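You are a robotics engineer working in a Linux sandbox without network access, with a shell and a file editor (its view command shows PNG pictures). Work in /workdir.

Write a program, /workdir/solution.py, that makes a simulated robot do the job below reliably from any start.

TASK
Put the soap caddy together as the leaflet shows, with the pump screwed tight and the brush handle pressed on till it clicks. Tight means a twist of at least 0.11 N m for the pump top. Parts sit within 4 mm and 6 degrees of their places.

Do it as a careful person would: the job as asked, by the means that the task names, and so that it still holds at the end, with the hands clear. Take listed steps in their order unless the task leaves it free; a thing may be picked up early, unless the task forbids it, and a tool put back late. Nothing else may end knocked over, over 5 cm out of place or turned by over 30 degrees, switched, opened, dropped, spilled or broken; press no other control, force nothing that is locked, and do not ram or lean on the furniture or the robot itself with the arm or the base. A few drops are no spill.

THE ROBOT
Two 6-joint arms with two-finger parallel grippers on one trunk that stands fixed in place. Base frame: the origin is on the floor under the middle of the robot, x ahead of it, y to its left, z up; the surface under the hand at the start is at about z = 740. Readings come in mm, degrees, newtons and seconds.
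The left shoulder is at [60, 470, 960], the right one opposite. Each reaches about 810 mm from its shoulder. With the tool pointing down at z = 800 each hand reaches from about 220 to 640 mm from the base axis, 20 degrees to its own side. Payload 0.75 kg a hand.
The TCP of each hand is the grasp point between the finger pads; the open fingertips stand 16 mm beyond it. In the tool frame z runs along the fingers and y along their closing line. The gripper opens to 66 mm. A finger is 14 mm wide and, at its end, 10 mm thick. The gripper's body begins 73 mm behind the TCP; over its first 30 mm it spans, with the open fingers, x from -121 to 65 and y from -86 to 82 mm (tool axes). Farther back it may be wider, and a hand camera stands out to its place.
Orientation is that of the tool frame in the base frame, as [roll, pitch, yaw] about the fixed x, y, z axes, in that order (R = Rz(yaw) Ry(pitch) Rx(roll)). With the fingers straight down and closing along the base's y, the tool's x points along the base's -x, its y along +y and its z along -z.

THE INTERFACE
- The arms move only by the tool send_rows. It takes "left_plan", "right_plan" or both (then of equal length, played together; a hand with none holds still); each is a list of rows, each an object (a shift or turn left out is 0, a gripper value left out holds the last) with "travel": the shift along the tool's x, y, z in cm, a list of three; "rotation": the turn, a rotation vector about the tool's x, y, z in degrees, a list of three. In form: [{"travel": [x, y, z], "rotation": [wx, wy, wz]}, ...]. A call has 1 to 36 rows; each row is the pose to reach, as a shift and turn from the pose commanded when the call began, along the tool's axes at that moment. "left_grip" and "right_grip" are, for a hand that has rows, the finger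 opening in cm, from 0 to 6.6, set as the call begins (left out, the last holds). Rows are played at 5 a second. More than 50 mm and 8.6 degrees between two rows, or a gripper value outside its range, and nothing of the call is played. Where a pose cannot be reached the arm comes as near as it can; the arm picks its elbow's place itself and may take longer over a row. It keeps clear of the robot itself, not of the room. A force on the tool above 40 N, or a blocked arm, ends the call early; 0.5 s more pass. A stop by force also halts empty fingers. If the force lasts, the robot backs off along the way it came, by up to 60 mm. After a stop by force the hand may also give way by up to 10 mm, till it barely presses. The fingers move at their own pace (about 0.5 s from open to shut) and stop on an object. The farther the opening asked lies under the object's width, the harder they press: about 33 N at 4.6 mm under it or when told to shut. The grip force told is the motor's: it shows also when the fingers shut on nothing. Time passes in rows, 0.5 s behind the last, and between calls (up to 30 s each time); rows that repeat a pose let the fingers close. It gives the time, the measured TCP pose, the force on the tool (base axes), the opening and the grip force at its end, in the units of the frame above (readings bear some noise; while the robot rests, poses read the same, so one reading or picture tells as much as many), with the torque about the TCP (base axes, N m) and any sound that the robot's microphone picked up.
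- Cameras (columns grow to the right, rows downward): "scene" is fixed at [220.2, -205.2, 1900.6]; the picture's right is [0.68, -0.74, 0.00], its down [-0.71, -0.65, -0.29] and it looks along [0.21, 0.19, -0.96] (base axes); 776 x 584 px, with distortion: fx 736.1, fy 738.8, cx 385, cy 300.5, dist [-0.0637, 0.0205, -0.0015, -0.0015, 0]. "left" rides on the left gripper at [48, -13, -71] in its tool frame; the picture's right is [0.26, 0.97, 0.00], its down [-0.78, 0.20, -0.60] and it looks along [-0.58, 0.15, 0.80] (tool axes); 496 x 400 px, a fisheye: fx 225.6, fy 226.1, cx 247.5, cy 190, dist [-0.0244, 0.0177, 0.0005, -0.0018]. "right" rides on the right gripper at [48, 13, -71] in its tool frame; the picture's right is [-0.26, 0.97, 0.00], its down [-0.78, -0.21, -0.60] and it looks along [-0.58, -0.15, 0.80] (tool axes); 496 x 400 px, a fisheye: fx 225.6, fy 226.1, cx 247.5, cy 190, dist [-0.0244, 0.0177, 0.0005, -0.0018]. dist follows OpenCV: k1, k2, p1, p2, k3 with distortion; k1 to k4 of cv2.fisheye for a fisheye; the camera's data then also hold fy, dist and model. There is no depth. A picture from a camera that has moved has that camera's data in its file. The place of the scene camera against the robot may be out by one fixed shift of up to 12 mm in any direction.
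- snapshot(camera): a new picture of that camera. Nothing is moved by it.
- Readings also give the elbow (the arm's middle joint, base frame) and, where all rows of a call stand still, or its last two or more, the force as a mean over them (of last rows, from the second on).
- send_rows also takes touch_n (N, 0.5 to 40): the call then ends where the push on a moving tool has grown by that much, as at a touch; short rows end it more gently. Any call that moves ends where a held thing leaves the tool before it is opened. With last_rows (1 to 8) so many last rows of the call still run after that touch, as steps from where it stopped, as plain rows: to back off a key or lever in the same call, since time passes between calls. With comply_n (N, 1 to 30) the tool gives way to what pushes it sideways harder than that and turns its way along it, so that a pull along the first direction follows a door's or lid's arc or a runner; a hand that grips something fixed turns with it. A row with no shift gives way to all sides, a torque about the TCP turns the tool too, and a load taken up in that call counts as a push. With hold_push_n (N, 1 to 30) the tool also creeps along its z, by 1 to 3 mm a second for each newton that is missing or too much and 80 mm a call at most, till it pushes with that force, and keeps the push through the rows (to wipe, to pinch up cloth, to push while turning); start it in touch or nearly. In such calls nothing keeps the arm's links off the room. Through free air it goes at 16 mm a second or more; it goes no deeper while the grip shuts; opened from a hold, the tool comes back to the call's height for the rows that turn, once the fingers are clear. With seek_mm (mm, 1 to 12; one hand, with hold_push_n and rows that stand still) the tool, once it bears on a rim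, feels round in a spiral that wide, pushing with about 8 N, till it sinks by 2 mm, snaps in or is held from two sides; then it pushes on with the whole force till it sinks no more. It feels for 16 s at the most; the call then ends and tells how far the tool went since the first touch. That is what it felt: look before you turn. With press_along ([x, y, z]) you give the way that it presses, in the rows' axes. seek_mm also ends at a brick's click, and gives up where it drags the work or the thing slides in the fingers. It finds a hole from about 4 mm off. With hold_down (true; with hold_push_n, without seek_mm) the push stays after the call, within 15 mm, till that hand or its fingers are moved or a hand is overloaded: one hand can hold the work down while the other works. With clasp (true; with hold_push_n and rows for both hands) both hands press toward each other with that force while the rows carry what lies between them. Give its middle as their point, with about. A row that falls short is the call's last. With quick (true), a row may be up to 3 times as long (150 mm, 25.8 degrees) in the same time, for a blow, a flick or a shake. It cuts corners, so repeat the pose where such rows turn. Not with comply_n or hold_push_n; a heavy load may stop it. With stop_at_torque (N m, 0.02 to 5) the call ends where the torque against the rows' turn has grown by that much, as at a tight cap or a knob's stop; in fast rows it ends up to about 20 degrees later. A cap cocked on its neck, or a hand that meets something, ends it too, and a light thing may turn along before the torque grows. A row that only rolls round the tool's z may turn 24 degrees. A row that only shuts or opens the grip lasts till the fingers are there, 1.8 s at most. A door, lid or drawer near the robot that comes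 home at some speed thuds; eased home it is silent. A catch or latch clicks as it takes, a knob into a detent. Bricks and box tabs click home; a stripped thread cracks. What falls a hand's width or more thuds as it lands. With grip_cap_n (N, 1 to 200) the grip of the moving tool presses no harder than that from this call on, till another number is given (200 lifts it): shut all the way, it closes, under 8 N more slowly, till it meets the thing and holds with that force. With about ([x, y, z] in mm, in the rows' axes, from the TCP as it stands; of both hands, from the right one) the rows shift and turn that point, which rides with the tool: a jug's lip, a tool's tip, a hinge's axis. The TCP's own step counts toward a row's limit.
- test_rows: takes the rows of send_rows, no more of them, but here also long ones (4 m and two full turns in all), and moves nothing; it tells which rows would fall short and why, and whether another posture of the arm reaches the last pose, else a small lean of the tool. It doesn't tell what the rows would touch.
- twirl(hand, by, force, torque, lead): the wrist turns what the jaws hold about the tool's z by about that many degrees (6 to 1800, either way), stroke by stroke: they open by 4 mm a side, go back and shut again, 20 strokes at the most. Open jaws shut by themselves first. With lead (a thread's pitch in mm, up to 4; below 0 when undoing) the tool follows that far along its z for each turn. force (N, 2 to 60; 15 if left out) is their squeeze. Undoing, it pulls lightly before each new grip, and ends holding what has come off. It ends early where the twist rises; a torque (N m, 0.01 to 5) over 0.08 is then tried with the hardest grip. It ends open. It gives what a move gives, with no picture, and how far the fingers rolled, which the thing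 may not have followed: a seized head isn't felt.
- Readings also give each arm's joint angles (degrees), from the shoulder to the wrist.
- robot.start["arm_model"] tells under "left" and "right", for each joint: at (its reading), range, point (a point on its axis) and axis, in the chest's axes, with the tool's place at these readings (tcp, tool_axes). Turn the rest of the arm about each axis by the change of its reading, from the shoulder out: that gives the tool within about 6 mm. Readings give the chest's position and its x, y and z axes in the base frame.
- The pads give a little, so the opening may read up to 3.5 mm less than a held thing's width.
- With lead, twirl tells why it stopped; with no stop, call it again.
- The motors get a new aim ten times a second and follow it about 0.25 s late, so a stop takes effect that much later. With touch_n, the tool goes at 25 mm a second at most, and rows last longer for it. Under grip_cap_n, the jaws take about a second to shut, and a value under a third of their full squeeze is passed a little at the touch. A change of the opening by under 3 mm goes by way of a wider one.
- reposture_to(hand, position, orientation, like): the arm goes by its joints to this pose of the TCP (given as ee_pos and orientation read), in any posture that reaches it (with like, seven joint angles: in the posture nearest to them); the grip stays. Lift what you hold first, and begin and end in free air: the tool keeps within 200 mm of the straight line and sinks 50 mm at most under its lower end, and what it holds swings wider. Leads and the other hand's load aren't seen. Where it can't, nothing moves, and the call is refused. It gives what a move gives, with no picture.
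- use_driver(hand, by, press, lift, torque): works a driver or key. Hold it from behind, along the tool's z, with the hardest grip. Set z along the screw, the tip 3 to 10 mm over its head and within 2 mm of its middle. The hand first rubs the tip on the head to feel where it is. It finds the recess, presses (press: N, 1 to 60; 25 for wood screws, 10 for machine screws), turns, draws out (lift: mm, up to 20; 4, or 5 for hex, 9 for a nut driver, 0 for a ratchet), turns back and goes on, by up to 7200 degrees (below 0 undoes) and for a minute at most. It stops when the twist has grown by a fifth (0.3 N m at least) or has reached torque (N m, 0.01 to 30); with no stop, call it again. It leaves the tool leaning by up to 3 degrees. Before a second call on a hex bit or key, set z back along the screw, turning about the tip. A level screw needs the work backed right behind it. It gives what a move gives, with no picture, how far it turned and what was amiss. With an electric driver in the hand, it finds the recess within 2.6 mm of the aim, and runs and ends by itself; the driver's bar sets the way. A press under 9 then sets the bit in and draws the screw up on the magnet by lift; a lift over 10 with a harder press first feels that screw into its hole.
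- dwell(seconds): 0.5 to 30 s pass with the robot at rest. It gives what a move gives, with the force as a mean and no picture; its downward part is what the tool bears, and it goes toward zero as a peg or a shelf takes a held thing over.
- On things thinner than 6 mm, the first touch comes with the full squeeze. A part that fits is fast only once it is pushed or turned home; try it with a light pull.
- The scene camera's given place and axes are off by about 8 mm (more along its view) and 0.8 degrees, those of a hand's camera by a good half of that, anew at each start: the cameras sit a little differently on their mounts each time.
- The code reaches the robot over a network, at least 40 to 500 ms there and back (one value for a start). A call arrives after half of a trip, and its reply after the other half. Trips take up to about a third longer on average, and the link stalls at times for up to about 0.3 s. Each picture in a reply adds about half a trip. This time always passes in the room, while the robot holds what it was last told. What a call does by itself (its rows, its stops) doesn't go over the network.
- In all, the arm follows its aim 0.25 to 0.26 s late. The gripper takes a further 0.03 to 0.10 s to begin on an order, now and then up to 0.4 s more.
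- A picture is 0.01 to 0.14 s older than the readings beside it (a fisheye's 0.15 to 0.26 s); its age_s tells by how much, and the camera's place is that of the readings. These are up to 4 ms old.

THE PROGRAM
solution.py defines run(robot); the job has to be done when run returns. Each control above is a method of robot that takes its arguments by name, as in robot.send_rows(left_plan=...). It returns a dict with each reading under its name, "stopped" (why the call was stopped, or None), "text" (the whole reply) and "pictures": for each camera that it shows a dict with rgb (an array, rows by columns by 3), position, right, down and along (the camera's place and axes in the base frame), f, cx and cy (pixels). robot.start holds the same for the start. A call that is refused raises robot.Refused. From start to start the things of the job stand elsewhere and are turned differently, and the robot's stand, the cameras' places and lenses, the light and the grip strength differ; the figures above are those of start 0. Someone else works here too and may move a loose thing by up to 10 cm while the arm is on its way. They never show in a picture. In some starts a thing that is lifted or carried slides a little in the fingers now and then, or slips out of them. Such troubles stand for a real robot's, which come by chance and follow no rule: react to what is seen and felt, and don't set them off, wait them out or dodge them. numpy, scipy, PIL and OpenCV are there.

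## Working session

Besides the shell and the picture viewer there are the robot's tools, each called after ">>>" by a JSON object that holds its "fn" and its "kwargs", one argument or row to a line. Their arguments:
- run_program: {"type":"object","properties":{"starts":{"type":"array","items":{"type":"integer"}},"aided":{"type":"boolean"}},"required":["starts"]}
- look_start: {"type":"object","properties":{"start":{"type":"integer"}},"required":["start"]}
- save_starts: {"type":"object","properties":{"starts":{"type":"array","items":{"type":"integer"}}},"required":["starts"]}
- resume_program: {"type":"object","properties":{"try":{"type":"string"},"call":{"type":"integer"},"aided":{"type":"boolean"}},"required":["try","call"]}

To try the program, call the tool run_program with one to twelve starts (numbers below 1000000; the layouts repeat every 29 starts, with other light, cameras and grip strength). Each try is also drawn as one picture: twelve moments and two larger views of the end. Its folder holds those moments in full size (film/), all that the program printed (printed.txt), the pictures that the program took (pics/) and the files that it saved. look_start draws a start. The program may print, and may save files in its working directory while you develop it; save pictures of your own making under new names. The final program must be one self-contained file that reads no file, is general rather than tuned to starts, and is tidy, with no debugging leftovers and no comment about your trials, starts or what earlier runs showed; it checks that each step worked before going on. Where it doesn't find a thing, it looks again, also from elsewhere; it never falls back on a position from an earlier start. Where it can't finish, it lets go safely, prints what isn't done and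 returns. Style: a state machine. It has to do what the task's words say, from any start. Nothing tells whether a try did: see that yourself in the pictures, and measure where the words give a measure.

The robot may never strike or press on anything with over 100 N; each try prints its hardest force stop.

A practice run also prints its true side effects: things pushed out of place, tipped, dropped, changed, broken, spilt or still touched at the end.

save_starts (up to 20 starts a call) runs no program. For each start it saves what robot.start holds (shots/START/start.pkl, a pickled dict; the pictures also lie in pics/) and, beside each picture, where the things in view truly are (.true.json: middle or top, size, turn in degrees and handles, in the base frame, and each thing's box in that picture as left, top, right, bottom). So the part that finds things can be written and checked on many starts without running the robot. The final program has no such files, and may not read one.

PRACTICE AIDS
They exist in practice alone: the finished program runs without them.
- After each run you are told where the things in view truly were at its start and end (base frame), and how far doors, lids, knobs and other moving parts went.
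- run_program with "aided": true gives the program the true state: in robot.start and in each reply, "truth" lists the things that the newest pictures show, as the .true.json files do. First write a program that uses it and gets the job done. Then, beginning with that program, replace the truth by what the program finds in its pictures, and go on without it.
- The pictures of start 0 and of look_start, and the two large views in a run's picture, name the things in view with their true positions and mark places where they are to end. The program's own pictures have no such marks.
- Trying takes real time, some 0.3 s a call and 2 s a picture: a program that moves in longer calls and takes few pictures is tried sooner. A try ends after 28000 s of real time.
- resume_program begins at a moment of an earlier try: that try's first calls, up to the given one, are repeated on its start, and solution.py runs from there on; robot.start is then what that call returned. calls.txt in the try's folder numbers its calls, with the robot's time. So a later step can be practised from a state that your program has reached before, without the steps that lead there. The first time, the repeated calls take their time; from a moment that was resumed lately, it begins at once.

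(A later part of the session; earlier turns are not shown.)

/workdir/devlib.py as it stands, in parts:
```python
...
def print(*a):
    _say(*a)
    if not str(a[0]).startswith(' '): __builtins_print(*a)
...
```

>>> {"fn": "run_program", "kwargs": {
  "starts": [1044,1047,1048,1049,1050,1051,1052,1053,1054,1057]
}}

```text
start 1044: the program ran to its end; ended at 1075 s after 494 calls; force stops 0; side effects: none; picture: runs/052_start1044/film.png
truly, at the start (base frame, mm): drip dish middle [365.0, 6.0, 758.0], turned -100.0 degrees; bamboo grid middle [488.0, 8.0, 744.0], turned -88.0 degrees; caddy frame middle [549.0, 246.0, 770.0], turned -95.0 degrees; bamboo partition middle [611.0, -156.0, 785.0], turned -106.0 degrees; bamboo partition middle [599.0, -199.0, 785.0], turned -106.0 degrees; soap bottle middle [339.0, -223.0, 795.0], turned 162.0 degrees; brush head middle [456.0, -175.0, 761.0], turned -98.0 degrees; cloth rail middle [405.0, 262.0, 747.0], turned -100.0 degrees; pump top middle [624.0, 100.0, 759.0], turned -119.0 degrees; brush handle middle [609.0, -85.0, 767.0], turned 125.0 degrees; check valve middle [350.0, 417.0, 754.0], turned -90.0 degrees; teal mailer left inner wall middle [363.0, -406.0, 741.0], turned to 0.0 degrees (shut 90.0, open 0.0); parts stand middle [598.0, -204.0, 781.0], turned -106.0 degrees; teal mailer left wall top middle [363.0, -440.0, 741.0], turned to 0.0 degrees (shut 90.0, open 0.0); hose nozzle middle [455.0, 440.0, 762.0], turned -90.0 degrees; check valve middle [350.0, 465.0, 754.0], turned -90.0 degrees
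truly, at the end (base frame, mm): drip dish middle [365.0, 6.0, 758.0], turned -100.0 degrees; bamboo grid middle [352.0, 9.0, 754.0], turned -101.0 degrees; caddy frame middle [352.0, 9.0, 788.0], turned -100.0 degrees; bamboo partition middle [345.0, -31.0, 795.0], turned 80.0 degrees; bamboo partition middle [359.0, 50.0, 795.0], turned -100.0 degrees; soap bottle middle [364.0, 80.0, 813.0], turned 129.0 degrees; brush head middle [341.0, -61.0, 779.0], turned -49.0 degrees; cloth rail middle [402.0, 0.0, 822.0], turned -100.0 degrees; pump top middle [354.0, 82.0, 847.0], turned -99.0 degrees; brush handle middle [341.0, -61.0, 818.0], turned 175.0 degrees; check valve middle [350.0, 465.0, 754.0], turned -90.0 degrees; check valve middle [350.0, 417.0, 754.0], turned -90.0 degrees; teal mailer left front ear middle [274.0, -484.0, 741.0], turned to -0.0 degrees (shut 90.0, open 0.0); compression nut middle [360.0, 535.0, 751.0], turned -90.0 degrees; teal mailer left outer wall middle [363.0, -475.0, 741.0], turned to -0.0 degrees (shut 90.0, open 0.0); teal mailer left wall top middle [363.0, -440.0, 741.0], turned to 0.0 degrees (shut 90.0, open 0.0)
truly, parts that move: teal mailer left inner wall turns from 90 (shut) to 0 (open) degrees: 0 at the start, 0 to 0 on the way, 0 at the end; teal mailer left wall top turns from 90 (shut) to 0 (open) degrees: 0 at the start, 0 to 0 on the way, 0 at the end; teal mailer left front ear turns from 90 (shut) to 0 (open) degrees: -0 at the start, -0 to -0 on the way, -0 at the end; teal mailer left outer wall turns from 90 (shut) to 0 (open) degrees: -0 at the start, -0 to -0 on the way, -0 at the end; teal mailer front wall turns from 90 (shut) to 0 (open) degrees: 0 at the start, 0 to 0 on the way, 0 at the end; teal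 mailer left back ear turns from 90 (shut) to 0 (open) degrees: 0 at the start, 0 to 0 on the way, 0 at the end
The soap caddy is together.

start 1047: the program ran to its end; ended at 849 s after 259 calls; force stops 0; side effects: none; picture: runs/052_start1047/film.png
truly, at the start (base frame, mm): drip dish middle [407.0, 53.0, 758.0], turned -92.0 degrees; bamboo grid middle [547.0, 68.0, 744.0], turned -94.0 degrees; caddy frame middle [547.0, 291.0, 770.0], turned 97.0 degrees; bamboo partition middle [628.0, -82.0, 785.0], turned -95.0 degrees; bamboo partition middle [624.0, -127.0, 785.0], turned -95.0 degrees; soap bottle middle [477.0, -118.0, 795.0], turned -9.0 degrees; brush head middle [391.0, -158.0, 761.0], turned -164.0 degrees; cloth rail middle [374.0, 305.0, 747.0], turned -85.0 degrees; pump top middle [661.0, -219.0, 756.0], turned 45.0 degrees; brush handle middle [514.0, -218.0, 767.0], turned -120.0 degrees; teal mailer left inner wall middle [363.0, -356.0, 741.0], turned to 0.0 degrees (shut 90.0, open 0.0); teal mailer left wall top middle [363.0, -390.0, 741.0], turned to 0.0 degrees (shut 90.0, open 0.0); teal mailer left outer wall middle [363.0, -425.0, 741.0], turned to -0.0 degrees (shut 90.0, open 0.0); teal mailer left back ear middle [452.0, -434.0, 741.0], turned to 0.0 degrees (shut 90.0, open 0.0); teal mailer left front ear middle [274.0, -434.0, 741.0], turned to -0.0 degrees (shut 90.0, open 0.0); parts stand middle [624.0, -132.0, 781.0], turned -95.0 degrees
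truly, at the end (base frame, mm): drip dish middle [407.0, 53.0, 758.0], turned -92.0 degrees; bamboo grid middle [392.0, 54.0, 754.0], turned -92.0 degrees; caddy frame middle [393.0, 53.0, 788.0], turned 88.0 degrees; bamboo partition middle [391.0, 12.0, 795.0], turned -92.0 degrees; bamboo partition middle [394.0, 94.0, 795.0], turned -92.0 degrees; soap bottle middle [397.0, 125.0, 813.0], turned -59.0 degrees; brush head middle [391.0, -158.0, 761.0], turned -164.0 degrees; cloth rail middle [374.0, 305.0, 747.0], turned -85.0 degrees; pump top middle [661.0, -219.0, 756.0], turned 45.0 degrees; brush handle middle [514.0, -218.0, 767.0], turned -120.0 degrees; check valve middle [350.0, 467.0, 754.0], turned -90.0 degrees; check valve middle [350.0, 515.0, 754.0], turned -90.0 degrees; teal mailer left front ear middle [274.0, -434.0, 741.0], turned to -0.0 degrees (shut 90.0, open 0.0); teal mailer left outer wall middle [363.0, -425.0, 741.0], turned to -0.0 degrees (shut 90.0, open 0.0); teal mailer front wall middle [273.0, -550.0, 741.0], turned to 0.0 degrees (shut 90.0, open 0.0); compression nut middle [360.0, 585.0, 751.0], turned -90.0 degrees
truly, parts that move: teal mailer left inner wall turns from 90 (shut) to 0 (open) degrees: 0 at the start, 0 to 0 on the way, 0 at the end; teal mailer left wall top turns from 90 (shut) to 0 (open) degrees: 0 at the start, 0 to 0 on the way, 0 at the end; teal mailer left outer wall turns from 90 (shut) to 0 (open) degrees: -0 at the start, -0 to -0 on the way, -0 at the end; teal mailer left back ear turns from 90 (shut) to 0 (open) degrees: 0 at the start, 0 to 0 on the way, 0 at the end; teal mailer left front ear turns from 90 (shut) to 0 (open) degrees: -0 at the start, -0 to -0 on the way, -0 at the end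; teal mailer front wall turns from 90 (shut) to 0 (open) degrees: 0 at the start, 0 to 0 on the way, 0 at the end; teal mailer left lid wing turns from 90 (shut) to 0 (open) degrees: 0 at the start, 0 to 0 on the way, 0 at the end; teal mailer tuck flap turns from 90 (shut) to 0 (open) degrees: -0 at the start, -0 to -0 on the way, -0 at the end
In insert: the left arm stopped: stopped in row 5 (left hand): the held thing left the tool; the commanded pose is now the measured one
Giving up: no way is left to move the pump
Not done: pump, head, handle, rail.

start 1048: the program ran to its end; ended at 1156 s after 497 calls; force stops 0; side effects: none; picture: runs/052_start1048/film.png
truly, at the start (base frame, mm): drip dish middle [334.0, -98.0, 758.0], turned -79.0 degrees; bamboo grid middle [494.0, -96.0, 744.0], turned -82.0 degrees; caddy frame middle [481.0, 165.0, 770.0], turned 96.0 degrees; bamboo partition middle [551.0, -241.0, 785.0], turned -81.0 degrees; bamboo partition middle [558.0, -286.0, 785.0], turned -81.0 degrees; soap bottle middle [284.0, -366.0, 795.0], turned 101.0 degrees; brush head middle [411.0, -289.0, 761.0], turned 153.0 degrees; cloth rail middle [328.0, 126.0, 747.0], turned -93.0 degrees; pump top middle [524.0, 2.0, 764.0], turned -26.0 degrees; brush handle middle [444.0, -391.0, 767.0], turned -44.0 degrees; parts stand middle [559.0, -291.0, 781.0], turned -81.0 degrees; check valve middle [300.0, 267.0, 754.0], turned -90.0 degrees; hose nozzle middle [405.0, 290.0, 762.0], turned -90.0 degrees; check valve middle [300.0, 315.0, 754.0], turned -90.0 degrees; leaflet middle [738.0, -135.0, 873.0], turned -88.0 degrees; teal mailer left inner wall middle [313.0, -556.0, 741.0], turned to 0.0 degrees (shut 90.0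, open 0.0)
truly, at the end (base frame, mm): drip dish middle [334.0, -98.0, 758.0], turned -79.0 degrees; bamboo grid middle [321.0, -101.0, 754.0], turned 101.0 degrees; caddy frame middle [321.0, -101.0, 788.0], turned 102.0 degrees; bamboo partition middle [329.0, -141.0, 795.0], turned -79.0 degrees; bamboo partition middle [313.0, -61.0, 795.0], turned -79.0 degrees; soap bottle middle [305.0, -31.0, 813.0], turned -82.0 degrees; brush head middle [333.0, -171.0, 779.0], turned -135.0 degrees; cloth rail middle [371.0, -91.0, 822.0], turned 102.0 degrees; pump top middle [295.0, -33.0, 847.0], turned -78.0 degrees; brush handle middle [333.0, -171.0, 818.0], turned 42.0 degrees; teal mailer left inner wall middle [313.0, -556.0, 741.0], turned to 0.0 degrees (shut 90.0, open 0.0); hose nozzle middle [405.0, 360.0, 762.0], turned -90.0 degrees; teal mailer left wall top middle [313.0, -590.0, 741.0], turned to 0.0 degrees (shut 90.0, open 0.0); check valve middle [300.0, 315.0, 754.0], turned -90.0 degrees; teal mailer left outer wall middle [313.0, -625.0, 741.0], turned to -0.0 degrees (shut 90.0, open 0.0); inlet pipe middle [535.0, 385.0, 805.0], turned -90.0 degrees
truly, parts that move: teal mailer left inner wall turns from 90 (shut) to 0 (open) degrees: 0 at the start, 0 to 0 on the way, 0 at the end; teal mailer left wall top turns from 90 (shut) to 0 (open) degrees: 0 at the start, 0 to 0 on the way, 0 at the end; teal mailer left outer wall turns from 90 (shut) to 0 (open) degrees: -0 at the start, -0 to -0 on the way, -0 at the end; teal mailer left front ear turns from 90 (shut) to 0 (open) degrees: -0 at the start, -0 to -0 on the way, -0 at the end; teal mailer left back ear turns from 90 (shut) to 0 (open) degrees: 0 at the start, 0 to 0 on the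 way, 0 at the end; teal mailer left lid wing turns from 90 (shut) to 0 (open) degrees: 0 at the start, 0 to 0 on the way, 0 at the end
The soap caddy is together.

start 1049: the program ran to its end; ended at 1562 s after 614 calls; force stops 0; side effects: none; picture: runs/052_start1049/film.png
truly, at the start (base frame, mm): drip dish middle [387.0, 31.0, 758.0], turned -96.0 degrees; bamboo grid middle [561.0, 19.0, 744.0], turned -104.0 degrees; caddy frame middle [581.0, 266.0, 770.0], turned -127.0 degrees; bamboo partition middle [611.0, -153.0, 785.0], turned -85.0 degrees; bamboo partition middle [615.0, -198.0, 785.0], turned -85.0 degrees; soap bottle middle [358.0, -164.0, 795.0], turned 84.0 degrees; brush head middle [343.0, -257.0, 761.0], turned 91.0 degrees; cloth rail middle [399.0, 277.0, 747.0], turned -95.0 degrees; pump top middle [716.0, -287.0, 756.0], turned 170.0 degrees; brush handle middle [485.0, -219.0, 767.0], turned 34.0 degrees; teal mailer left inner wall middle [363.0, -406.0, 741.0], turned to 0.0 degrees (shut 90.0, open 0.0); teal mailer left wall top middle [363.0, -440.0, 741.0], turned to 0.0 degrees (shut 90.0, open 0.0); parts stand middle [615.0, -203.0, 781.0], turned -85.0 degrees; teal mailer left outer wall middle [363.0, -475.0, 741.0], turned to -0.0 degrees (shut 90.0, open 0.0); teal mailer left front ear middle [274.0, -484.0, 741.0], turned to -0.0 degrees (shut 90.0, open 0.0); teal mailer left back ear middle [452.0, -484.0, 741.0], turned to 0.0 degrees (shut 90.0, open 0.0)
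truly, at the end (base frame, mm): drip dish middle [387.0, 31.0, 758.0], turned -96.0 degrees; bamboo grid middle [373.0, 32.0, 754.0], turned -96.0 degrees; caddy frame middle [373.0, 33.0, 788.0], turned 84.0 degrees; bamboo partition middle [377.0, 74.0, 795.0], turned -96.0 degrees; bamboo partition middle [369.0, -7.0, 795.0], turned -96.0 degrees; soap bottle middle [380.0, 103.0, 813.0], turned 138.0 degrees; cloth rail middle [424.0, 27.0, 822.0], turned -96.0 degrees; pump top middle [369.0, 104.0, 847.0], turned -94.0 degrees; brush handle middle [367.0, -38.0, 818.0], turned 74.0 degrees; teal mailer left front ear middle [274.0, -484.0, 741.0], turned to -0.0 degrees (shut 90.0, open 0.0); teal mailer left outer wall middle [363.0, -475.0, 741.0], turned to -0.0 degrees (shut 90.0, open 0.0); teal mailer left wall top middle [363.0, -440.0, 741.0], turned to 0.0 degrees (shut 90.0, open 0.0); teal mailer left inner wall middle [363.0, -406.0, 741.0], turned to 0.0 degrees (shut 90.0, open 0.0); teal mailer front wall middle [273.0, -600.0, 741.0], turned to 0.0 degrees (shut 90.0, open 0.0); teal mailer middle [363.0, -600.0, 741.0], turned -90.0 degrees; teal mailer left back ear middle [452.0, -484.0, 741.0], turned to 0.0 degrees (shut 90.0, open 0.0)
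truly, parts that move: teal mailer left inner wall turns from 90 (shut) to 0 (open) degrees: 0 at the start, 0 to 0 on the way, 0 at the end; teal mailer left wall top turns from 90 (shut) to 0 (open) degrees: 0 at the start, 0 to 0 on the way, 0 at the end; teal mailer left outer wall turns from 90 (shut) to 0 (open) degrees: -0 at the start, -0 to -0 on the way, -0 at the end; teal mailer left front ear turns from 90 (shut) to 0 (open) degrees: -0 at the start, -0 to -0 on the way, -0 at the end; teal mailer left back ear turns from 90 (shut) to 0 (open) degrees: 0 at the start, 0 to 0 on the way, 0 at the end; teal mailer front wall turns from 90 (shut) to 0 (open) degrees: 0 at the start, 0 to 0 on the way, 0 at the end; teal mailer left lid wing turns from 90 (shut) to 0 (open) degrees: 0 at the start, 0 to 0 on the way, 0 at the end; teal mailer tuck flap turns from 90 (shut) to 0 (open) degrees: -0 at the start, -0 to -0 on the way, -0 at the end
In examine: the head isn't where it should be
The soap caddy is together.

start 1050: the program ran to its end; ended at 1348 s after 615 calls; force stops 0; side effects: none; picture: runs/052_start1050/film.png
truly, at the start (base frame, mm): drip dish middle [412.0, 93.0, 758.0], turned -90.0 degrees; bamboo grid middle [605.0, 95.0, 744.0], turned 30.0 degrees; caddy frame middle [623.0, 305.0, 770.0], turned -77.0 degrees; bamboo partition middle [566.0, -76.0, 785.0], turned -125.0 degrees; bamboo partition middle [541.0, -113.0, 785.0], turned -125.0 degrees; soap bottle middle [400.0, -112.0, 795.0], turned -79.0 degrees; brush head middle [370.0, -204.0, 761.0], turned -166.0 degrees; cloth rail middle [438.0, 329.0, 747.0], turned -94.0 degrees; pump top middle [534.0, 90.0, 763.0], turned -80.0 degrees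; brush handle middle [739.0, -182.0, 767.0], turned 34.0 degrees; parts stand middle [538.0, -117.0, 781.0], turned -125.0 degrees; teal mailer left inner wall middle [413.0, -356.0, 741.0], turned to 0.0 degrees (shut 90.0, open 0.0); teal mailer left wall top middle [413.0, -390.0, 741.0], turned to 0.0 degrees (shut 90.0, open 0.0); teal mailer left outer wall middle [413.0, -425.0, 741.0], turned to -0.0 degrees (shut 90.0, open 0.0); teal mailer left front ear middle [324.0, -434.0, 741.0], turned to -0.0 degrees (shut 90.0, open 0.0); teal mailer left back ear middle [502.0, -434.0, 741.0], turned to 0.0 degrees (shut 90.0, open 0.0)
truly, at the end (base frame, mm): drip dish middle [412.0, 93.0, 758.0], turned -90.0 degrees; bamboo grid middle [398.0, 94.0, 754.0], turned -90.0 degrees; caddy frame middle [399.0, 94.0, 788.0], turned -90.0 degrees; bamboo partition middle [398.0, 135.0, 795.0], turned -90.0 degrees; bamboo partition middle [399.0, 53.0, 795.0], turned -90.0 degrees; soap bottle middle [398.0, 165.0, 813.0], turned 43.0 degrees; brush head middle [398.0, 23.0, 779.0], turned 56.0 degrees; cloth rail middle [447.0, 94.0, 822.0], turned -90.0 degrees; pump top middle [388.0, 165.0, 847.0], turned -89.0 degrees; brush handle middle [398.0, 23.0, 818.0], turned 109.0 degrees; teal mailer left front ear middle [324.0, -434.0, 741.0], turned to -0.0 degrees (shut 90.0, open 0.0); check valve middle [400.0, 467.0, 754.0], turned -90.0 degrees; check valve middle [400.0, 515.0, 754.0], turned -90.0 degrees; teal mailer front wall middle [323.0, -550.0, 741.0], turned to 0.0 degrees (shut 90.0, open 0.0); teal mailer left outer wall middle [413.0, -425.0, 741.0], turned to -0.0 degrees (shut 90.0, open 0.0); compression nut middle [410.0, 585.0, 751.0],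 turned -90.0 degrees
truly, parts that move: teal mailer left inner wall turns from 90 (shut) to 0 (open) degrees: 0 at the start, 0 to 0 on the way, 0 at the end; teal mailer left wall top turns from 90 (shut) to 0 (open) degrees: 0 at the start, 0 to 0 on the way, 0 at the end; teal mailer left outer wall turns from 90 (shut) to 0 (open) degrees: -0 at the start, -0 to -0 on the way, -0 at the end; teal mailer left front ear turns from 90 (shut) to 0 (open) degrees: -0 at the start, -0 to -0 on the way, -0 at the end; teal mailer left back ear turns from 90 (shut) to 0 (open) degrees: 0 at the start, 0 to 0 on the way, 0 at the end; teal mailer front wall turns from 90 (shut) to 0 (open) degrees: 0 at the start, 0 to 0 on the way, 0 at the end; teal mailer left lid wing turns from 90 (shut) to 0 (open) degrees: 0 at the start, 0 to 0 on the way, 0 at the end
In drag: the left arm doesn't reach
In insert: the frame catches
The head has slid to the fingertips.
The soap caddy is together.

start 1051: the program ran to its end; ended at 1289 s after 492 calls; force stops 0; side effects: none; picture: runs/052_start1051/film.png
truly, at the start (base frame, mm): drip dish middle [392.0, 69.0, 758.0], turned -91.0 degrees; bamboo grid middle [506.0, 60.0, 744.0], turned -88.0 degrees; caddy frame middle [607.0, 241.0, 770.0], turned -82.0 degrees; bamboo partition middle [623.0, -56.0, 785.0], turned -89.0 degrees; bamboo partition middle [624.0, -101.0, 785.0], turned -89.0 degrees; soap bottle middle [323.0, -117.0, 795.0], turned -88.0 degrees; brush head middle [420.0, -116.0, 761.0], turned 30.0 degrees; cloth rail middle [370.0, 328.0, 747.0], turned -92.0 degrees; pump top middle [430.0, -213.0, 756.0], turned -119.0 degrees; brush handle middle [579.0, 39.0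, 767.0], turned -21.0 degrees; teal mailer left inner wall middle [363.0, -356.0, 741.0], turned to 0.0 degrees (shut 90.0, open 0.0); teal mailer left wall top middle [363.0, -390.0, 741.0], turned to 0.0 degrees (shut 90.0, open 0.0); teal mailer left outer wall middle [363.0, -425.0, 741.0], turned to -0.0 degrees (shut 90.0, open 0.0); teal mailer left front ear middle [274.0, -434.0, 741.0], turned to -0.0 degrees (shut 90.0, open 0.0); check valve middle [350.0, 467.0, 754.0], turned -90.0 degrees; teal mailer left back ear middle [452.0, -434.0, 741.0], turned to 0.0 degrees (shut 90.0, open 0.0)
truly, at the end (base frame, mm): drip dish middle [392.0, 69.0, 758.0], turned -91.0 degrees; bamboo grid middle [378.0, 70.0, 754.0], turned 89.0 degrees; caddy frame middle [378.0, 69.0, 788.0], turned -91.0 degrees; bamboo partition middle [378.0, 29.0, 795.0], turned -91.0 degrees; bamboo partition middle [379.0, 111.0, 795.0], turned -91.0 degrees; soap bottle middle [378.0, 140.0, 813.0], turned 75.0 degrees; brush head middle [377.0, 1.0, 779.0], turned 74.0 degrees; cloth rail middle [429.0, 69.0, 822.0], turned -91.0 degrees; pump top middle [368.0, 140.0, 847.0], turned -90.0 degrees; brush handle middle [377.0, 1.0, 818.0], turned -66.0 degrees; check valve middle [350.0, 467.0, 754.0], turned -90.0 degrees; check valve middle [350.0, 515.0, 754.0], turned -90.0 degrees; teal mailer left front ear middle [274.0, -434.0, 741.0], turned to -0.0 degrees (shut 90.0, open 0.0); teal mailer left outer wall middle [363.0, -425.0, 741.0], turned to -0.0 degrees (shut 90.0, open 0.0); teal mailer front wall middle [273.0, -550.0, 741.0], turned to 0.0 degrees (shut 90.0, open 0.0); teal mailer left wall top middle [363.0, -390.0, 741.0], turned to 0.0 degrees (shut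 90.0, open 0.0)
truly, parts that move: teal mailer left inner wall turns from 90 (shut) to 0 (open) degrees: 0 at the start, 0 to 0 on the way, 0 at the end; teal mailer left wall top turns from 90 (shut) to 0 (open) degrees: 0 at the start, 0 to 0 on the way, 0 at the end; teal mailer left outer wall turns from 90 (shut) to 0 (open) degrees: -0 at the start, -0 to -0 on the way, -0 at the end; teal mailer left front ear turns from 90 (shut) to 0 (open) degrees: -0 at the start, -0 to -0 on the way, -0 at the end; teal mailer left back ear turns from 90 (shut) to 0 (open) degrees: 0 at the start, 0 to 0 on the way, 0 at the end; teal mailer front wall turns from 90 (shut) to 0 (open) degrees: 0 at the start, 0 to 0 on the way, 0 at the end; teal mailer left lid wing turns from 90 (shut) to 0 (open) degrees: 0 at the start, 0 to 0 on the way, 0 at the end
In stroke: the pump isn't where it should be
The soap caddy is together.

start 1052: the program ran to its end; ended at 1132 s after 463 calls; force stops 0; side effects: none; picture: runs/052_start1052/film.png
truly, at the start (base frame, mm): drip dish middle [321.0, 153.0, 758.0], turned -88.0 degrees; bamboo grid middle [500.0, 186.0, 744.0], turned -19.0 degrees; caddy frame middle [553.0, 380.0, 770.0], turned 68.0 degrees; bamboo partition middle [572.0, -37.0, 785.0], turned -98.0 degrees; bamboo partition middle [566.0, -82.0, 785.0], turned -98.0 degrees; soap bottle middle [460.0, 72.0, 795.0], turned -165.0 degrees; brush head middle [385.0, -110.0, 761.0], turned -102.0 degrees; cloth rail middle [374.0, 393.0, 747.0], turned -99.0 degrees; pump top middle [410.0, 10.0, 756.0], turned -38.0 degrees; brush handle middle [289.0, -18.0, 767.0], turned -117.0 degrees; parts stand middle [565.0, -87.0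, 781.0], turned -98.0 degrees; hose nozzle middle [405.0, 540.0, 762.0], turned -90.0 degrees; check valve middle [300.0, 517.0, 754.0], turned -90.0 degrees; teal mailer left inner wall middle [313.0, -306.0, 741.0], turned to 0.0 degrees (shut 90.0, open 0.0); check valve middle [300.0, 565.0, 754.0], turned -90.0 degrees; teal mailer left wall top middle [313.0, -340.0, 741.0], turned to 0.0 degrees (shut 90.0, open 0.0)
truly, at the end (base frame, mm): drip dish middle [321.0, 153.0, 758.0], turned -88.0 degrees; bamboo grid middle [307.0, 153.0, 754.0], turned -89.0 degrees; caddy frame middle [308.0, 153.0, 788.0], turned -88.0 degrees; bamboo partition middle [309.0, 112.0, 795.0], turned -89.0 degrees; bamboo partition middle [306.0, 194.0, 795.0], turned -89.0 degrees; soap bottle middle [307.0, 224.0, 813.0], turned -2.0 degrees; brush head middle [309.0, 83.0, 779.0], turned 124.0 degrees; cloth rail middle [360.0, 154.0, 822.0], turned 92.0 degrees; pump top middle [297.0, 224.0, 847.0], turned -88.0 degrees; brush handle middle [309.0, 83.0, 818.0], turned -161.0 degrees; check valve middle [300.0, 517.0, 754.0], turned -90.0 degrees; check valve middle [300.0, 565.0, 754.0], turned -90.0 degrees; teal mailer middle [313.0, -500.0, 741.0], turned -90.0 degrees; teal mailer front wall middle [223.0, -500.0, 741.0], turned to 0.0 degrees (shut 90.0, open 0.0); teal mailer left outer wall middle [313.0, -375.0, 741.0], turned to -0.0 degrees (shut 90.0, open 0.0); teal mailer back wall middle [404.0, -500.0, 741.0], turned to -0.0 degrees (shut 90.0, open 0.0)
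truly, parts that move: teal mailer left inner wall turns from 90 (shut) to 0 (open) degrees: 0 at the start, 0 to 0 on the way, 0 at the end; teal mailer left wall top turns from 90 (shut) to 0 (open) degrees: 0 at the start, 0 to 0 on the way, 0 at the end; teal mailer front wall turns from 90 (shut) to 0 (open) degrees: 0 at the start, 0 to 0 on the way, 0 at the end; teal mailer left outer wall turns from 90 (shut) to 0 (open) degrees: -0 at the start, -0 to -0 on the way, -0 at the end; teal mailer back wall turns from 90 (shut) to 0 (open) degrees: -0 at the start, -0 to -0 on the way, -0 at the end; teal mailer left front ear turns from 90 (shut) to 0 (open) degrees: -0 at the start, -0 to -0 on the way, -0 at the end; teal mailer left back ear turns from 90 (shut) to 0 (open) degrees: 0 at the start, 0 to 0 on the way, 0 at the end
In insert: the frame catches
The soap caddy is together.

start 1053: the program ran to its end; ended at 1215 s after 497 calls; force stops 0; side effects: none; picture: runs/052_start1053/film.png
truly, at the start (base frame, mm): drip dish middle [311.0, 68.0, 758.0], turned -88.0 degrees; bamboo grid middle [437.0, 82.0, 744.0], turned -84.0 degrees; caddy frame middle [529.0, 303.0, 770.0], turned -84.0 degrees; bamboo partition middle [565.0, -52.0, 785.0], turned -83.0 degrees; bamboo partition middle [571.0, -97.0, 785.0], turned -83.0 degrees; soap bottle middle [477.0, -131.0, 795.0], turned -91.0 degrees; brush head middle [440.0, -208.0, 761.0], turned -175.0 degrees; cloth rail middle [343.0, 307.0, 747.0], turned -88.0 degrees; pump top middle [386.0, -126.0, 756.0], turned 60.0 degrees; brush handle middle [566.0, 132.0, 767.0], turned 128.0 degrees; teal mailer left inner wall middle [313.0, -356.0, 741.0], turned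 to 0.0 degrees (shut 90.0, open 0.0); parts stand middle [572.0, -102.0, 781.0], turned -83.0 degrees; teal mailer left wall top middle [313.0, -390.0, 741.0], turned to 0.0 degrees (shut 90.0, open 0.0); teal mailer left outer wall middle [313.0, -425.0, 741.0], turned to -0.0 degrees (shut 90.0, open 0.0); teal mailer left back ear middle [402.0, -434.0, 741.0], turned to 0.0 degrees (shut 90.0, open 0.0); teal mailer left front ear middle [224.0, -434.0, 741.0], turned to -0.0 degrees (shut 90.0, open 0.0)
truly, at the end (base frame, mm): drip dish middle [311.0, 68.0, 758.0], turned -88.0 degrees; bamboo grid middle [297.0, 68.0, 754.0], turned -88.0 degrees; caddy frame middle [298.0, 68.0, 788.0], turned -88.0 degrees; bamboo partition middle [299.0, 27.0, 795.0], turned -88.0 degrees; bamboo partition middle [297.0, 109.0, 795.0], turned -88.0 degrees; soap bottle middle [296.0, 139.0, 813.0], turned 163.0 degrees; brush head middle [299.0, -3.0, 779.0], turned -115.0 degrees; cloth rail middle [348.0, 70.0, 822.0], turned 92.0 degrees; pump top middle [286.0, 139.0, 847.0], turned -87.0 degrees; brush handle middle [299.0, -3.0, 818.0], turned 71.0 degrees; check valve middle [300.0, 467.0, 754.0], turned -90.0 degrees; check valve middle [300.0, 515.0, 754.0], turned -90.0 degrees; teal mailer left outer wall middle [313.0, -425.0, 741.0], turned to -0.0 degrees (shut 90.0, open 0.0); hose nozzle middle [405.0, 490.0, 762.0], turned -90.0 degrees; teal mailer middle [313.0, -550.0, 741.0], turned -90.0 degrees; compression nut middle [310.0, 585.0, 751.0], turned -90.0 degrees
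truly, parts that move: teal mailer left inner wall turns from 90 (shut) to 0 (open) degrees: 0 at the start, 0 to 0 on the way, 0 at the end; teal mailer left wall top turns from 90 (shut) to 0 (open) degrees: 0 at the start, 0 to 0 on the way, 0 at the end; teal mailer left outer wall turns from 90 (shut) to 0 (open) degrees: -0 at the start, -0 to -0 on the way, -0 at the end; teal mailer left back ear turns from 90 (shut) to 0 (open) degrees: 0 at the start, 0 to 0 on the way, 0 at the end; teal mailer left front ear turns from 90 (shut) to 0 (open) degrees: -0 at the start, -0 to -0 on the way, -0 at the end; teal mailer front wall turns from 90 (shut) to 0 (open) degrees: 0 at the start, 0 to 0 on the way, 0 at the end; teal mailer left lid wing turns from 90 (shut) to 0 (open) degrees: 0 at the start, 0 to 0 on the way, 0 at the end
In lift: the frame has left the fingers
In recover: the left arm stopped: stopped in row 1 (left hand): the held thing left the tool; the commanded pose is now the measured one
In press: the bottle doesn't go home
The soap caddy is together.

start 1054: the program ran to its end; ended at 1163 s after 506 calls; force stops 0; side effects: none; picture: runs/052_start1054/film.png
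truly, at the start (base frame, mm): drip dish middle [357.0, -39.0, 758.0], turned -89.0 degrees; bamboo grid middle [566.0, -36.0, 744.0], turned 168.0 degrees; caddy frame middle [568.0, 202.0, 770.0], turned -56.0 degrees; bamboo partition middle [618.0, -195.0, 785.0], turned -85.0 degrees; bamboo partition middle [622.0, -240.0, 785.0], turned -85.0 degrees; soap bottle middle [405.0, -237.0, 795.0], turned -86.0 degrees; brush head middle [507.0, -251.0, 761.0], turned 94.0 degrees; cloth rail middle [378.0, 182.0, 747.0], turned -95.0 degrees; pump top middle [546.0, 38.0, 752.0], turned -52.0 degrees; brush handle middle [491.0, -130.0, 767.0], turned -125.0 degrees; parts stand middle [623.0, -245.0, 781.0], turned -85.0 degrees; teal mailer left inner wall middle [363.0, -456.0, 741.0], turned to 0.0 degrees (shut 90.0, open 0.0); teal mailer left wall top middle [363.0, -490.0, 741.0], turned to 0.0 degrees (shut 90.0, open 0.0); teal mailer left back ear middle [452.0, -534.0, 741.0], turned to 0.0 degrees (shut 90.0, open 0.0); teal mailer left outer wall middle [363.0, -525.0, 741.0], turned to -0.0 degrees (shut 90.0, open 0.0); teal mailer left lid wing middle [543.0, -545.0, 741.0], turned to 0.0 degrees (shut 90.0, open 0.0)
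truly, at the end (base frame, mm): drip dish middle [357.0, -39.0, 758.0], turned -89.0 degrees; bamboo grid middle [343.0, -39.0, 754.0], turned 90.0 degrees; caddy frame middle [343.0, -40.0, 788.0], turned -89.0 degrees; bamboo partition middle [343.0, -81.0, 795.0], turned -89.0 degrees; bamboo partition middle [342.0, 0.0, 795.0], turned -89.0 degrees; soap bottle middle [342.0, 31.0, 813.0], turned -57.0 degrees; brush head middle [345.0, -109.0, 779.0], turned 151.0 degrees; cloth rail middle [396.0, -39.0, 822.0], turned -89.0 degrees; pump top middle [331.0, 31.0, 847.0], turned -88.0 degrees; brush handle middle [345.0, -109.0, 818.0], turned -93.0 degrees; compression nut middle [360.0, 485.0, 751.0], turned -90.0 degrees; check valve middle [350.0, 415.0, 754.0], turned -90.0 degrees; teal mailer left front ear middle [274.0, -534.0, 741.0], turned to -0.0 degrees (shut 90.0, open 0.0); teal mailer left inner wall middle [363.0, -456.0, 741.0], turned to 0.0 degrees (shut 90.0, open 0.0); teal mailer left wall top middle [363.0, -490.0, 741.0], turned to 0.0 degrees (shut 90.0, open 0.0); check valve middle [350.0, 367.0, 754.0], turned -90.0 degrees
truly, parts that move: teal mailer left inner wall turns from 90 (shut) to 0 (open) degrees: 0 at the start, 0 to 0 on the way, 0 at the end; teal mailer left wall top turns from 90 (shut) to 0 (open) degrees: 0 at the start, 0 to 0 on the way, 0 at the end; teal mailer left back ear turns from 90 (shut) to 0 (open) degrees: 0 at the start, 0 to 0 on the way, 0 at the end; teal mailer left outer wall turns from 90 (shut) to 0 (open) degrees: -0 at the start, -0 to -0 on the way, -0 at the end; teal mailer left lid wing turns from 90 (shut) to 0 (open) degrees: 0 at the start, 0 to 0 on the way, 0 at the end; teal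 mailer left front ear turns from 90 (shut) to 0 (open) degrees: -0 at the start, -0 to -0 on the way, -0 at the end; teal mailer front wall turns from 90 (shut) to 0 (open) degrees: 0 at the start, 0 to 0 on the way, 0 at the end
In insert: the pump has slid in the fingers
The soap caddy is together.

start 1057: the program ran to its end; ended at 1203 s after 520 calls; force stops 0; side effects: none; picture: runs/052_start1057/film.png
truly, at the start (base frame, mm): drip dish middle [360.0, -88.0, 758.0], turned 76.0 degrees; bamboo grid middle [513.0, -71.0, 744.0], turned -102.0 degrees; caddy frame middle [579.0, 206.0, 770.0], turned -55.0 degrees; bamboo partition middle [595.0, -236.0, 785.0], turned -84.0 degrees; bamboo partition middle [599.0, -281.0, 785.0], turned -84.0 degrees; soap bottle middle [477.0, -257.0, 795.0], turned -167.0 degrees; brush head middle [429.0, -364.0, 761.0], turned 148.0 degrees; cloth rail middle [391.0, 185.0, 747.0], turned -86.0 degrees; pump top middle [596.0, -146.0, 756.0], turned 136.0 degrees; brush handle middle [300.0, -373.0, 767.0], turned -13.0 degrees; parts stand middle [600.0, -286.0, 781.0], turned -84.0 degrees; teal mailer left inner wall middle [363.0, -506.0, 741.0], turned to 0.0 degrees (shut 90.0, open 0.0); teal mailer left wall top middle [363.0, -540.0, 741.0], turned to 0.0 degrees (shut 90.0, open 0.0); check valve middle [350.0, 317.0, 754.0], turned -90.0 degrees; teal mailer left outer wall middle [363.0, -575.0, 741.0], turned to -0.0 degrees (shut 90.0, open 0.0); teal mailer left back ear middle [452.0, -584.0, 741.0], turned to 0.0 degrees (shut 90.0, open 0.0)
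truly, at the end (base frame, mm): drip dish middle [360.0, -88.0, 758.0], turned 76.0 degrees; bamboo grid middle [374.0, -91.0, 754.0], turned 76.0 degrees; caddy frame middle [375.0, -91.0, 788.0], turned -104.0 degrees; bamboo partition middle [384.0, -51.0, 795.0], turned -104.0 degrees; bamboo partition middle [364.0, -131.0, 795.0], turned -104.0 degrees; soap bottle middle [358.0, -158.0, 813.0], turned -129.0 degrees; brush head middle [391.0, -24.0, 779.0], turned -149.0 degrees; cloth rail middle [324.0, -79.0, 822.0], turned 76.0 degrees; pump top middle [368.0, -161.0, 847.0], turned 76.0 degrees; brush handle middle [391.0, -24.0, 818.0], turned 33.0 degrees; compression nut middle [360.0, 435.0, 751.0], turned -90.0 degrees; teal mailer left inner wall middle [363.0, -506.0, 741.0], turned to 0.0 degrees (shut 90.0, open 0.0); check valve middle [350.0, 365.0, 754.0], turned -90.0 degrees; teal mailer left wall top middle [363.0, -540.0, 741.0], turned to 0.0 degrees (shut 90.0, open 0.0); teal mailer left front ear middle [274.0, -584.0, 741.0], turned to -0.0 degrees (shut 90.0, open 0.0); teal mailer left outer wall middle [363.0, -575.0, 741.0], turned to -0.0 degrees (shut 90.0, open 0.0)
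truly, parts that move: teal mailer left inner wall turns from 90 (shut) to 0 (open) degrees: 0 at the start, 0 to 0 on the way, 0 at the end; teal mailer left wall top turns from 90 (shut) to 0 (open) degrees: 0 at the start, 0 to 0 on the way, 0 at the end; teal mailer left outer wall turns from 90 (shut) to 0 (open) degrees: -0 at the start, -0 to -0 on the way, -0 at the end; teal mailer left back ear turns from 90 (shut) to 0 (open) degrees: 0 at the start, 0 to 0 on the way, 0 at the end; teal mailer left front ear turns from 90 (shut) to 0 (open) degrees: -0 at the start, -0 to -0 on the way, -0 at the end
The soap caddy is together.
```

```bash
cd /workdir; export OMP_NUM_THREADS=1 OPENBLAS_NUM_THREADS=1; cat endchk.py | head -30; tail -45 runs/052_start1047/calls.txt; ls runs/052_start1047/pics | tail -24; ls -d runs/* | python -c "
import sys
for l in sys.stdin:
    l=l.strip()
    try: s=int(l.split('start')[1])
    except: continue
    if s%29==3: print(l)
" | while read r; do echo $r; grep -h "approach pump" $r/trace.txt 2>/dev/null| cut -c1-160; tail -2 $r/printed.txt | cut -c1-100; done
```

```text
import numpy as np,sys
def chk(s,dish,grid,frame,p1,p2,bottle,head,rail,pump,handle):
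    a=np.radians(dish[2]); R=np.array([[np.cos(a),np.sin(a)],[-np.sin(a),np.cos(a)]]); out=[]
    loc=lambda t:R@(np.array(t[:2])-dish[:2])
    ps=sorted((p1,p2),key=lambda t:loc(t)[0])
    for n,t,xy in (('grid',grid,(0,-13.9)),('frame',frame,(0,-13.9)),('p1',ps[0],(-41.1,-13.9)),('p2',ps[1],(41.1,-13.9)),('bottle',bottle,(-70.6,-13.9)),('head',head,(70.6,-13.9)),('handle',handle,(70.6,-13.9)),('rail',rail,(0,37.2)),('pump',pump,(-70.6,-13.9-10.3))):
        out.append(f'{n} {np.linalg.norm(loc(t)-xy):.1f}'+(f'/{(t[2]-dish[2]+90)%180-90:.0f}°' if len(t)>2 else ''))
    print(s,*out)
215 650.9 s send_rows
216 653.1 s send_rows
217 655.4 s send_rows
218 657.0 s send_rows
219 658.5 s send_rows
220 659.9 s send_rows
221 661.3 s send_rows
222 662.8 s send_rows
223 664.2 s send_rows
224 665.9 s send_rows
225 666.0 s snapshot
226 666.2 s snapshot
227 670.9 s send_rows
228 671.8 s send_rows
229 672.8 s send_rows
230 675.3 s send_rows
231 675.4 s snapshot
232 675.6 s snapshot
233 678.1 s snapshot
234 701.6 s send_rows
235 707.0 s send_rows
236 713.6 s send_rows
237 713.7 s snapshot
238 713.9 s snapshot
239 715.1 s snapshot
240 739.7 s send_rows
241 741.4 s send_rows
242 748.0 s send_rows
243 748.1 s snapshot
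244 748.3 s snapshot
245 749.5 s snapshot
246 774.7 s send_rows
247 776.4 s send_rows
248 783.0 s send_rows
249 783.1 s snapshot
250 783.4 s snapshot
251 784.5 s snapshot
252 809.2 s send_rows
253 811.0 s send_rows
254 817.5 s send_rows
255 817.6 s snapshot
256 817.8 s snapshot
257 818.9 s snapshot
258 844.6 s send_rows
259 849.4 s send_rows
270_right.json
270_right.png
271_left.json
271_left.png
273_scene.json
273_scene.png
277_right.json
277_right.png
278_left.json
278_left.png
279_scene.json
279_scene.png
283_right.json
283_right.png
284_left.json
284_left.png
285_scene.json
285_scene.png
289_right.json
289_right.png
290_left.json
290_left.png
291_scene.json
291_scene.png
runs/007_start3
runs/028_start3
approach frame the frame isn't where it was
calls 110 real 370 {'send_rows': 189, 'snapshot': 45} 11:15:28
runs/030_start3
Not done: partition 1, partition 2, bottle, pump, head, handle, rail.
calls 149 real 618 {'send_rows': 366, 'snapshot': 77} 12:43:39
runs/031_start3
Not done: grid, frame, partition 1, partition 2, bottle, pump, head, handle, rail.
calls 57 real 423 {'send_rows': 83, 'snapshot': 75} 13:38:26
runs/032_start3
226 approach pump t=549 real=1310 right cost 7.1 z [ 0.9  0.2 -0.3] at [-10.7  -2.9  41. ] w 5 to None False
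250 approach pump t=620 real=1401 right cost 1.2 z [ 1.   0.3 -0.2] at [-6.2 -1.7 67.1] w 29.5 to bottle False
315 approach pump t=794 real=1748 right cost 1.2 z [ 1.  -0.3 -0.2] at [-6.2  1.7 67.1] w 29.5 to bottle False
Not done: pump, head, handle, rail.
calls 359 real 2217 {'send_rows': 780, 'snapshot': 192, 'dwell': 46} 15:16:00 MB 325 cpu 463
runs/036_start3
364 approach pump t=908 real=276 right cost 2.6 z [ 1.   0.3 -0.2] at [-6.2 -1.7 67.1] w 29.5 to bottle False
488 approach pump t=1198 real=668 left cost 1.5 z [ 0.3 -0.2 -0.9] at [-1.9  1.1 72.1] w 29.5 to bottle False
In insert: the bottle isn't where it should be
calls 531 real 868 {'dwell': 20, 'snapshot': 73, 'send_rows': 587} 16:13:38 MB 306 cpu 191
runs/041_start177
231 approach pump t=565 real=1362 right cost 7.4 z [0.7 0.7 0. ] at [-8.1 -8.1 38. ] w 5 to None False
256 approach pump t=632 real=1442 right cost 1.6 z [ 1.   0.3 -0.2] at [-6.2 -1.7 67.1] w 29.5 to bottle False
The soap caddy is together.
calls 509 real 2447 {'send_rows': 1284, 'snapshot': 288, 'dwell': 4} 20:35:09 MB 348 cpu 414
runs/044_start206
228 approach pump t=577 real=1339 right cost 7.0 z [0.9 0.5 0. ] at [-10.   -5.8  38. ] w 5 to None False
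252 approach pump t=641 real=1421 right cost 1.6 z [ 1.   0.3 -0.2] at [-6.2 -1.7 67.1] w 29.5 to bottle False
The soap caddy is together.
calls 509 real 2682 {'send_rows': 1555, 'snapshot': 327, 'dwell': 10} 00:02:11 MB 351 cpu 411
runs/045_start206
18 approach pump t=84 real=218 right cost 3.7 z [ 0.9  0.2 -0.3] at [-10.7  -2.9  41. ] w 5 to bottle False
44 approach pump t=165 real=355 left cost 3.0 z [ 0.8  0.5 -0.3] at [-9.6 -5.6 41. ] w 5 to bottle False
Not done: pump.
calls 142 real 526 {'send_rows': 237, 'snapshot': 49, 'dwell': 52} 00:28:53 MB 310 cpu 114
runs/046_start206
200 approach pump t=529 real=1389 right cost 7.0 z [0.9 0.5 0. ] at [-10.   -5.8  38. ] w 5 to None False
224 approach pump t=599 real=1475 right cost 1.6 z [ 1.   0.3 -0.2] at [-6.2 -1.7 67.1] w 29.5 to bottle False
The soap caddy is together.
calls 470 real 2718 {'send_rows': 1541, 'snapshot': 327} 01:54:31 MB 346 cpu 413
runs/052_start1047
Giving up: no way is left to move the pump
Not done: pump, head, handle, rail.
```

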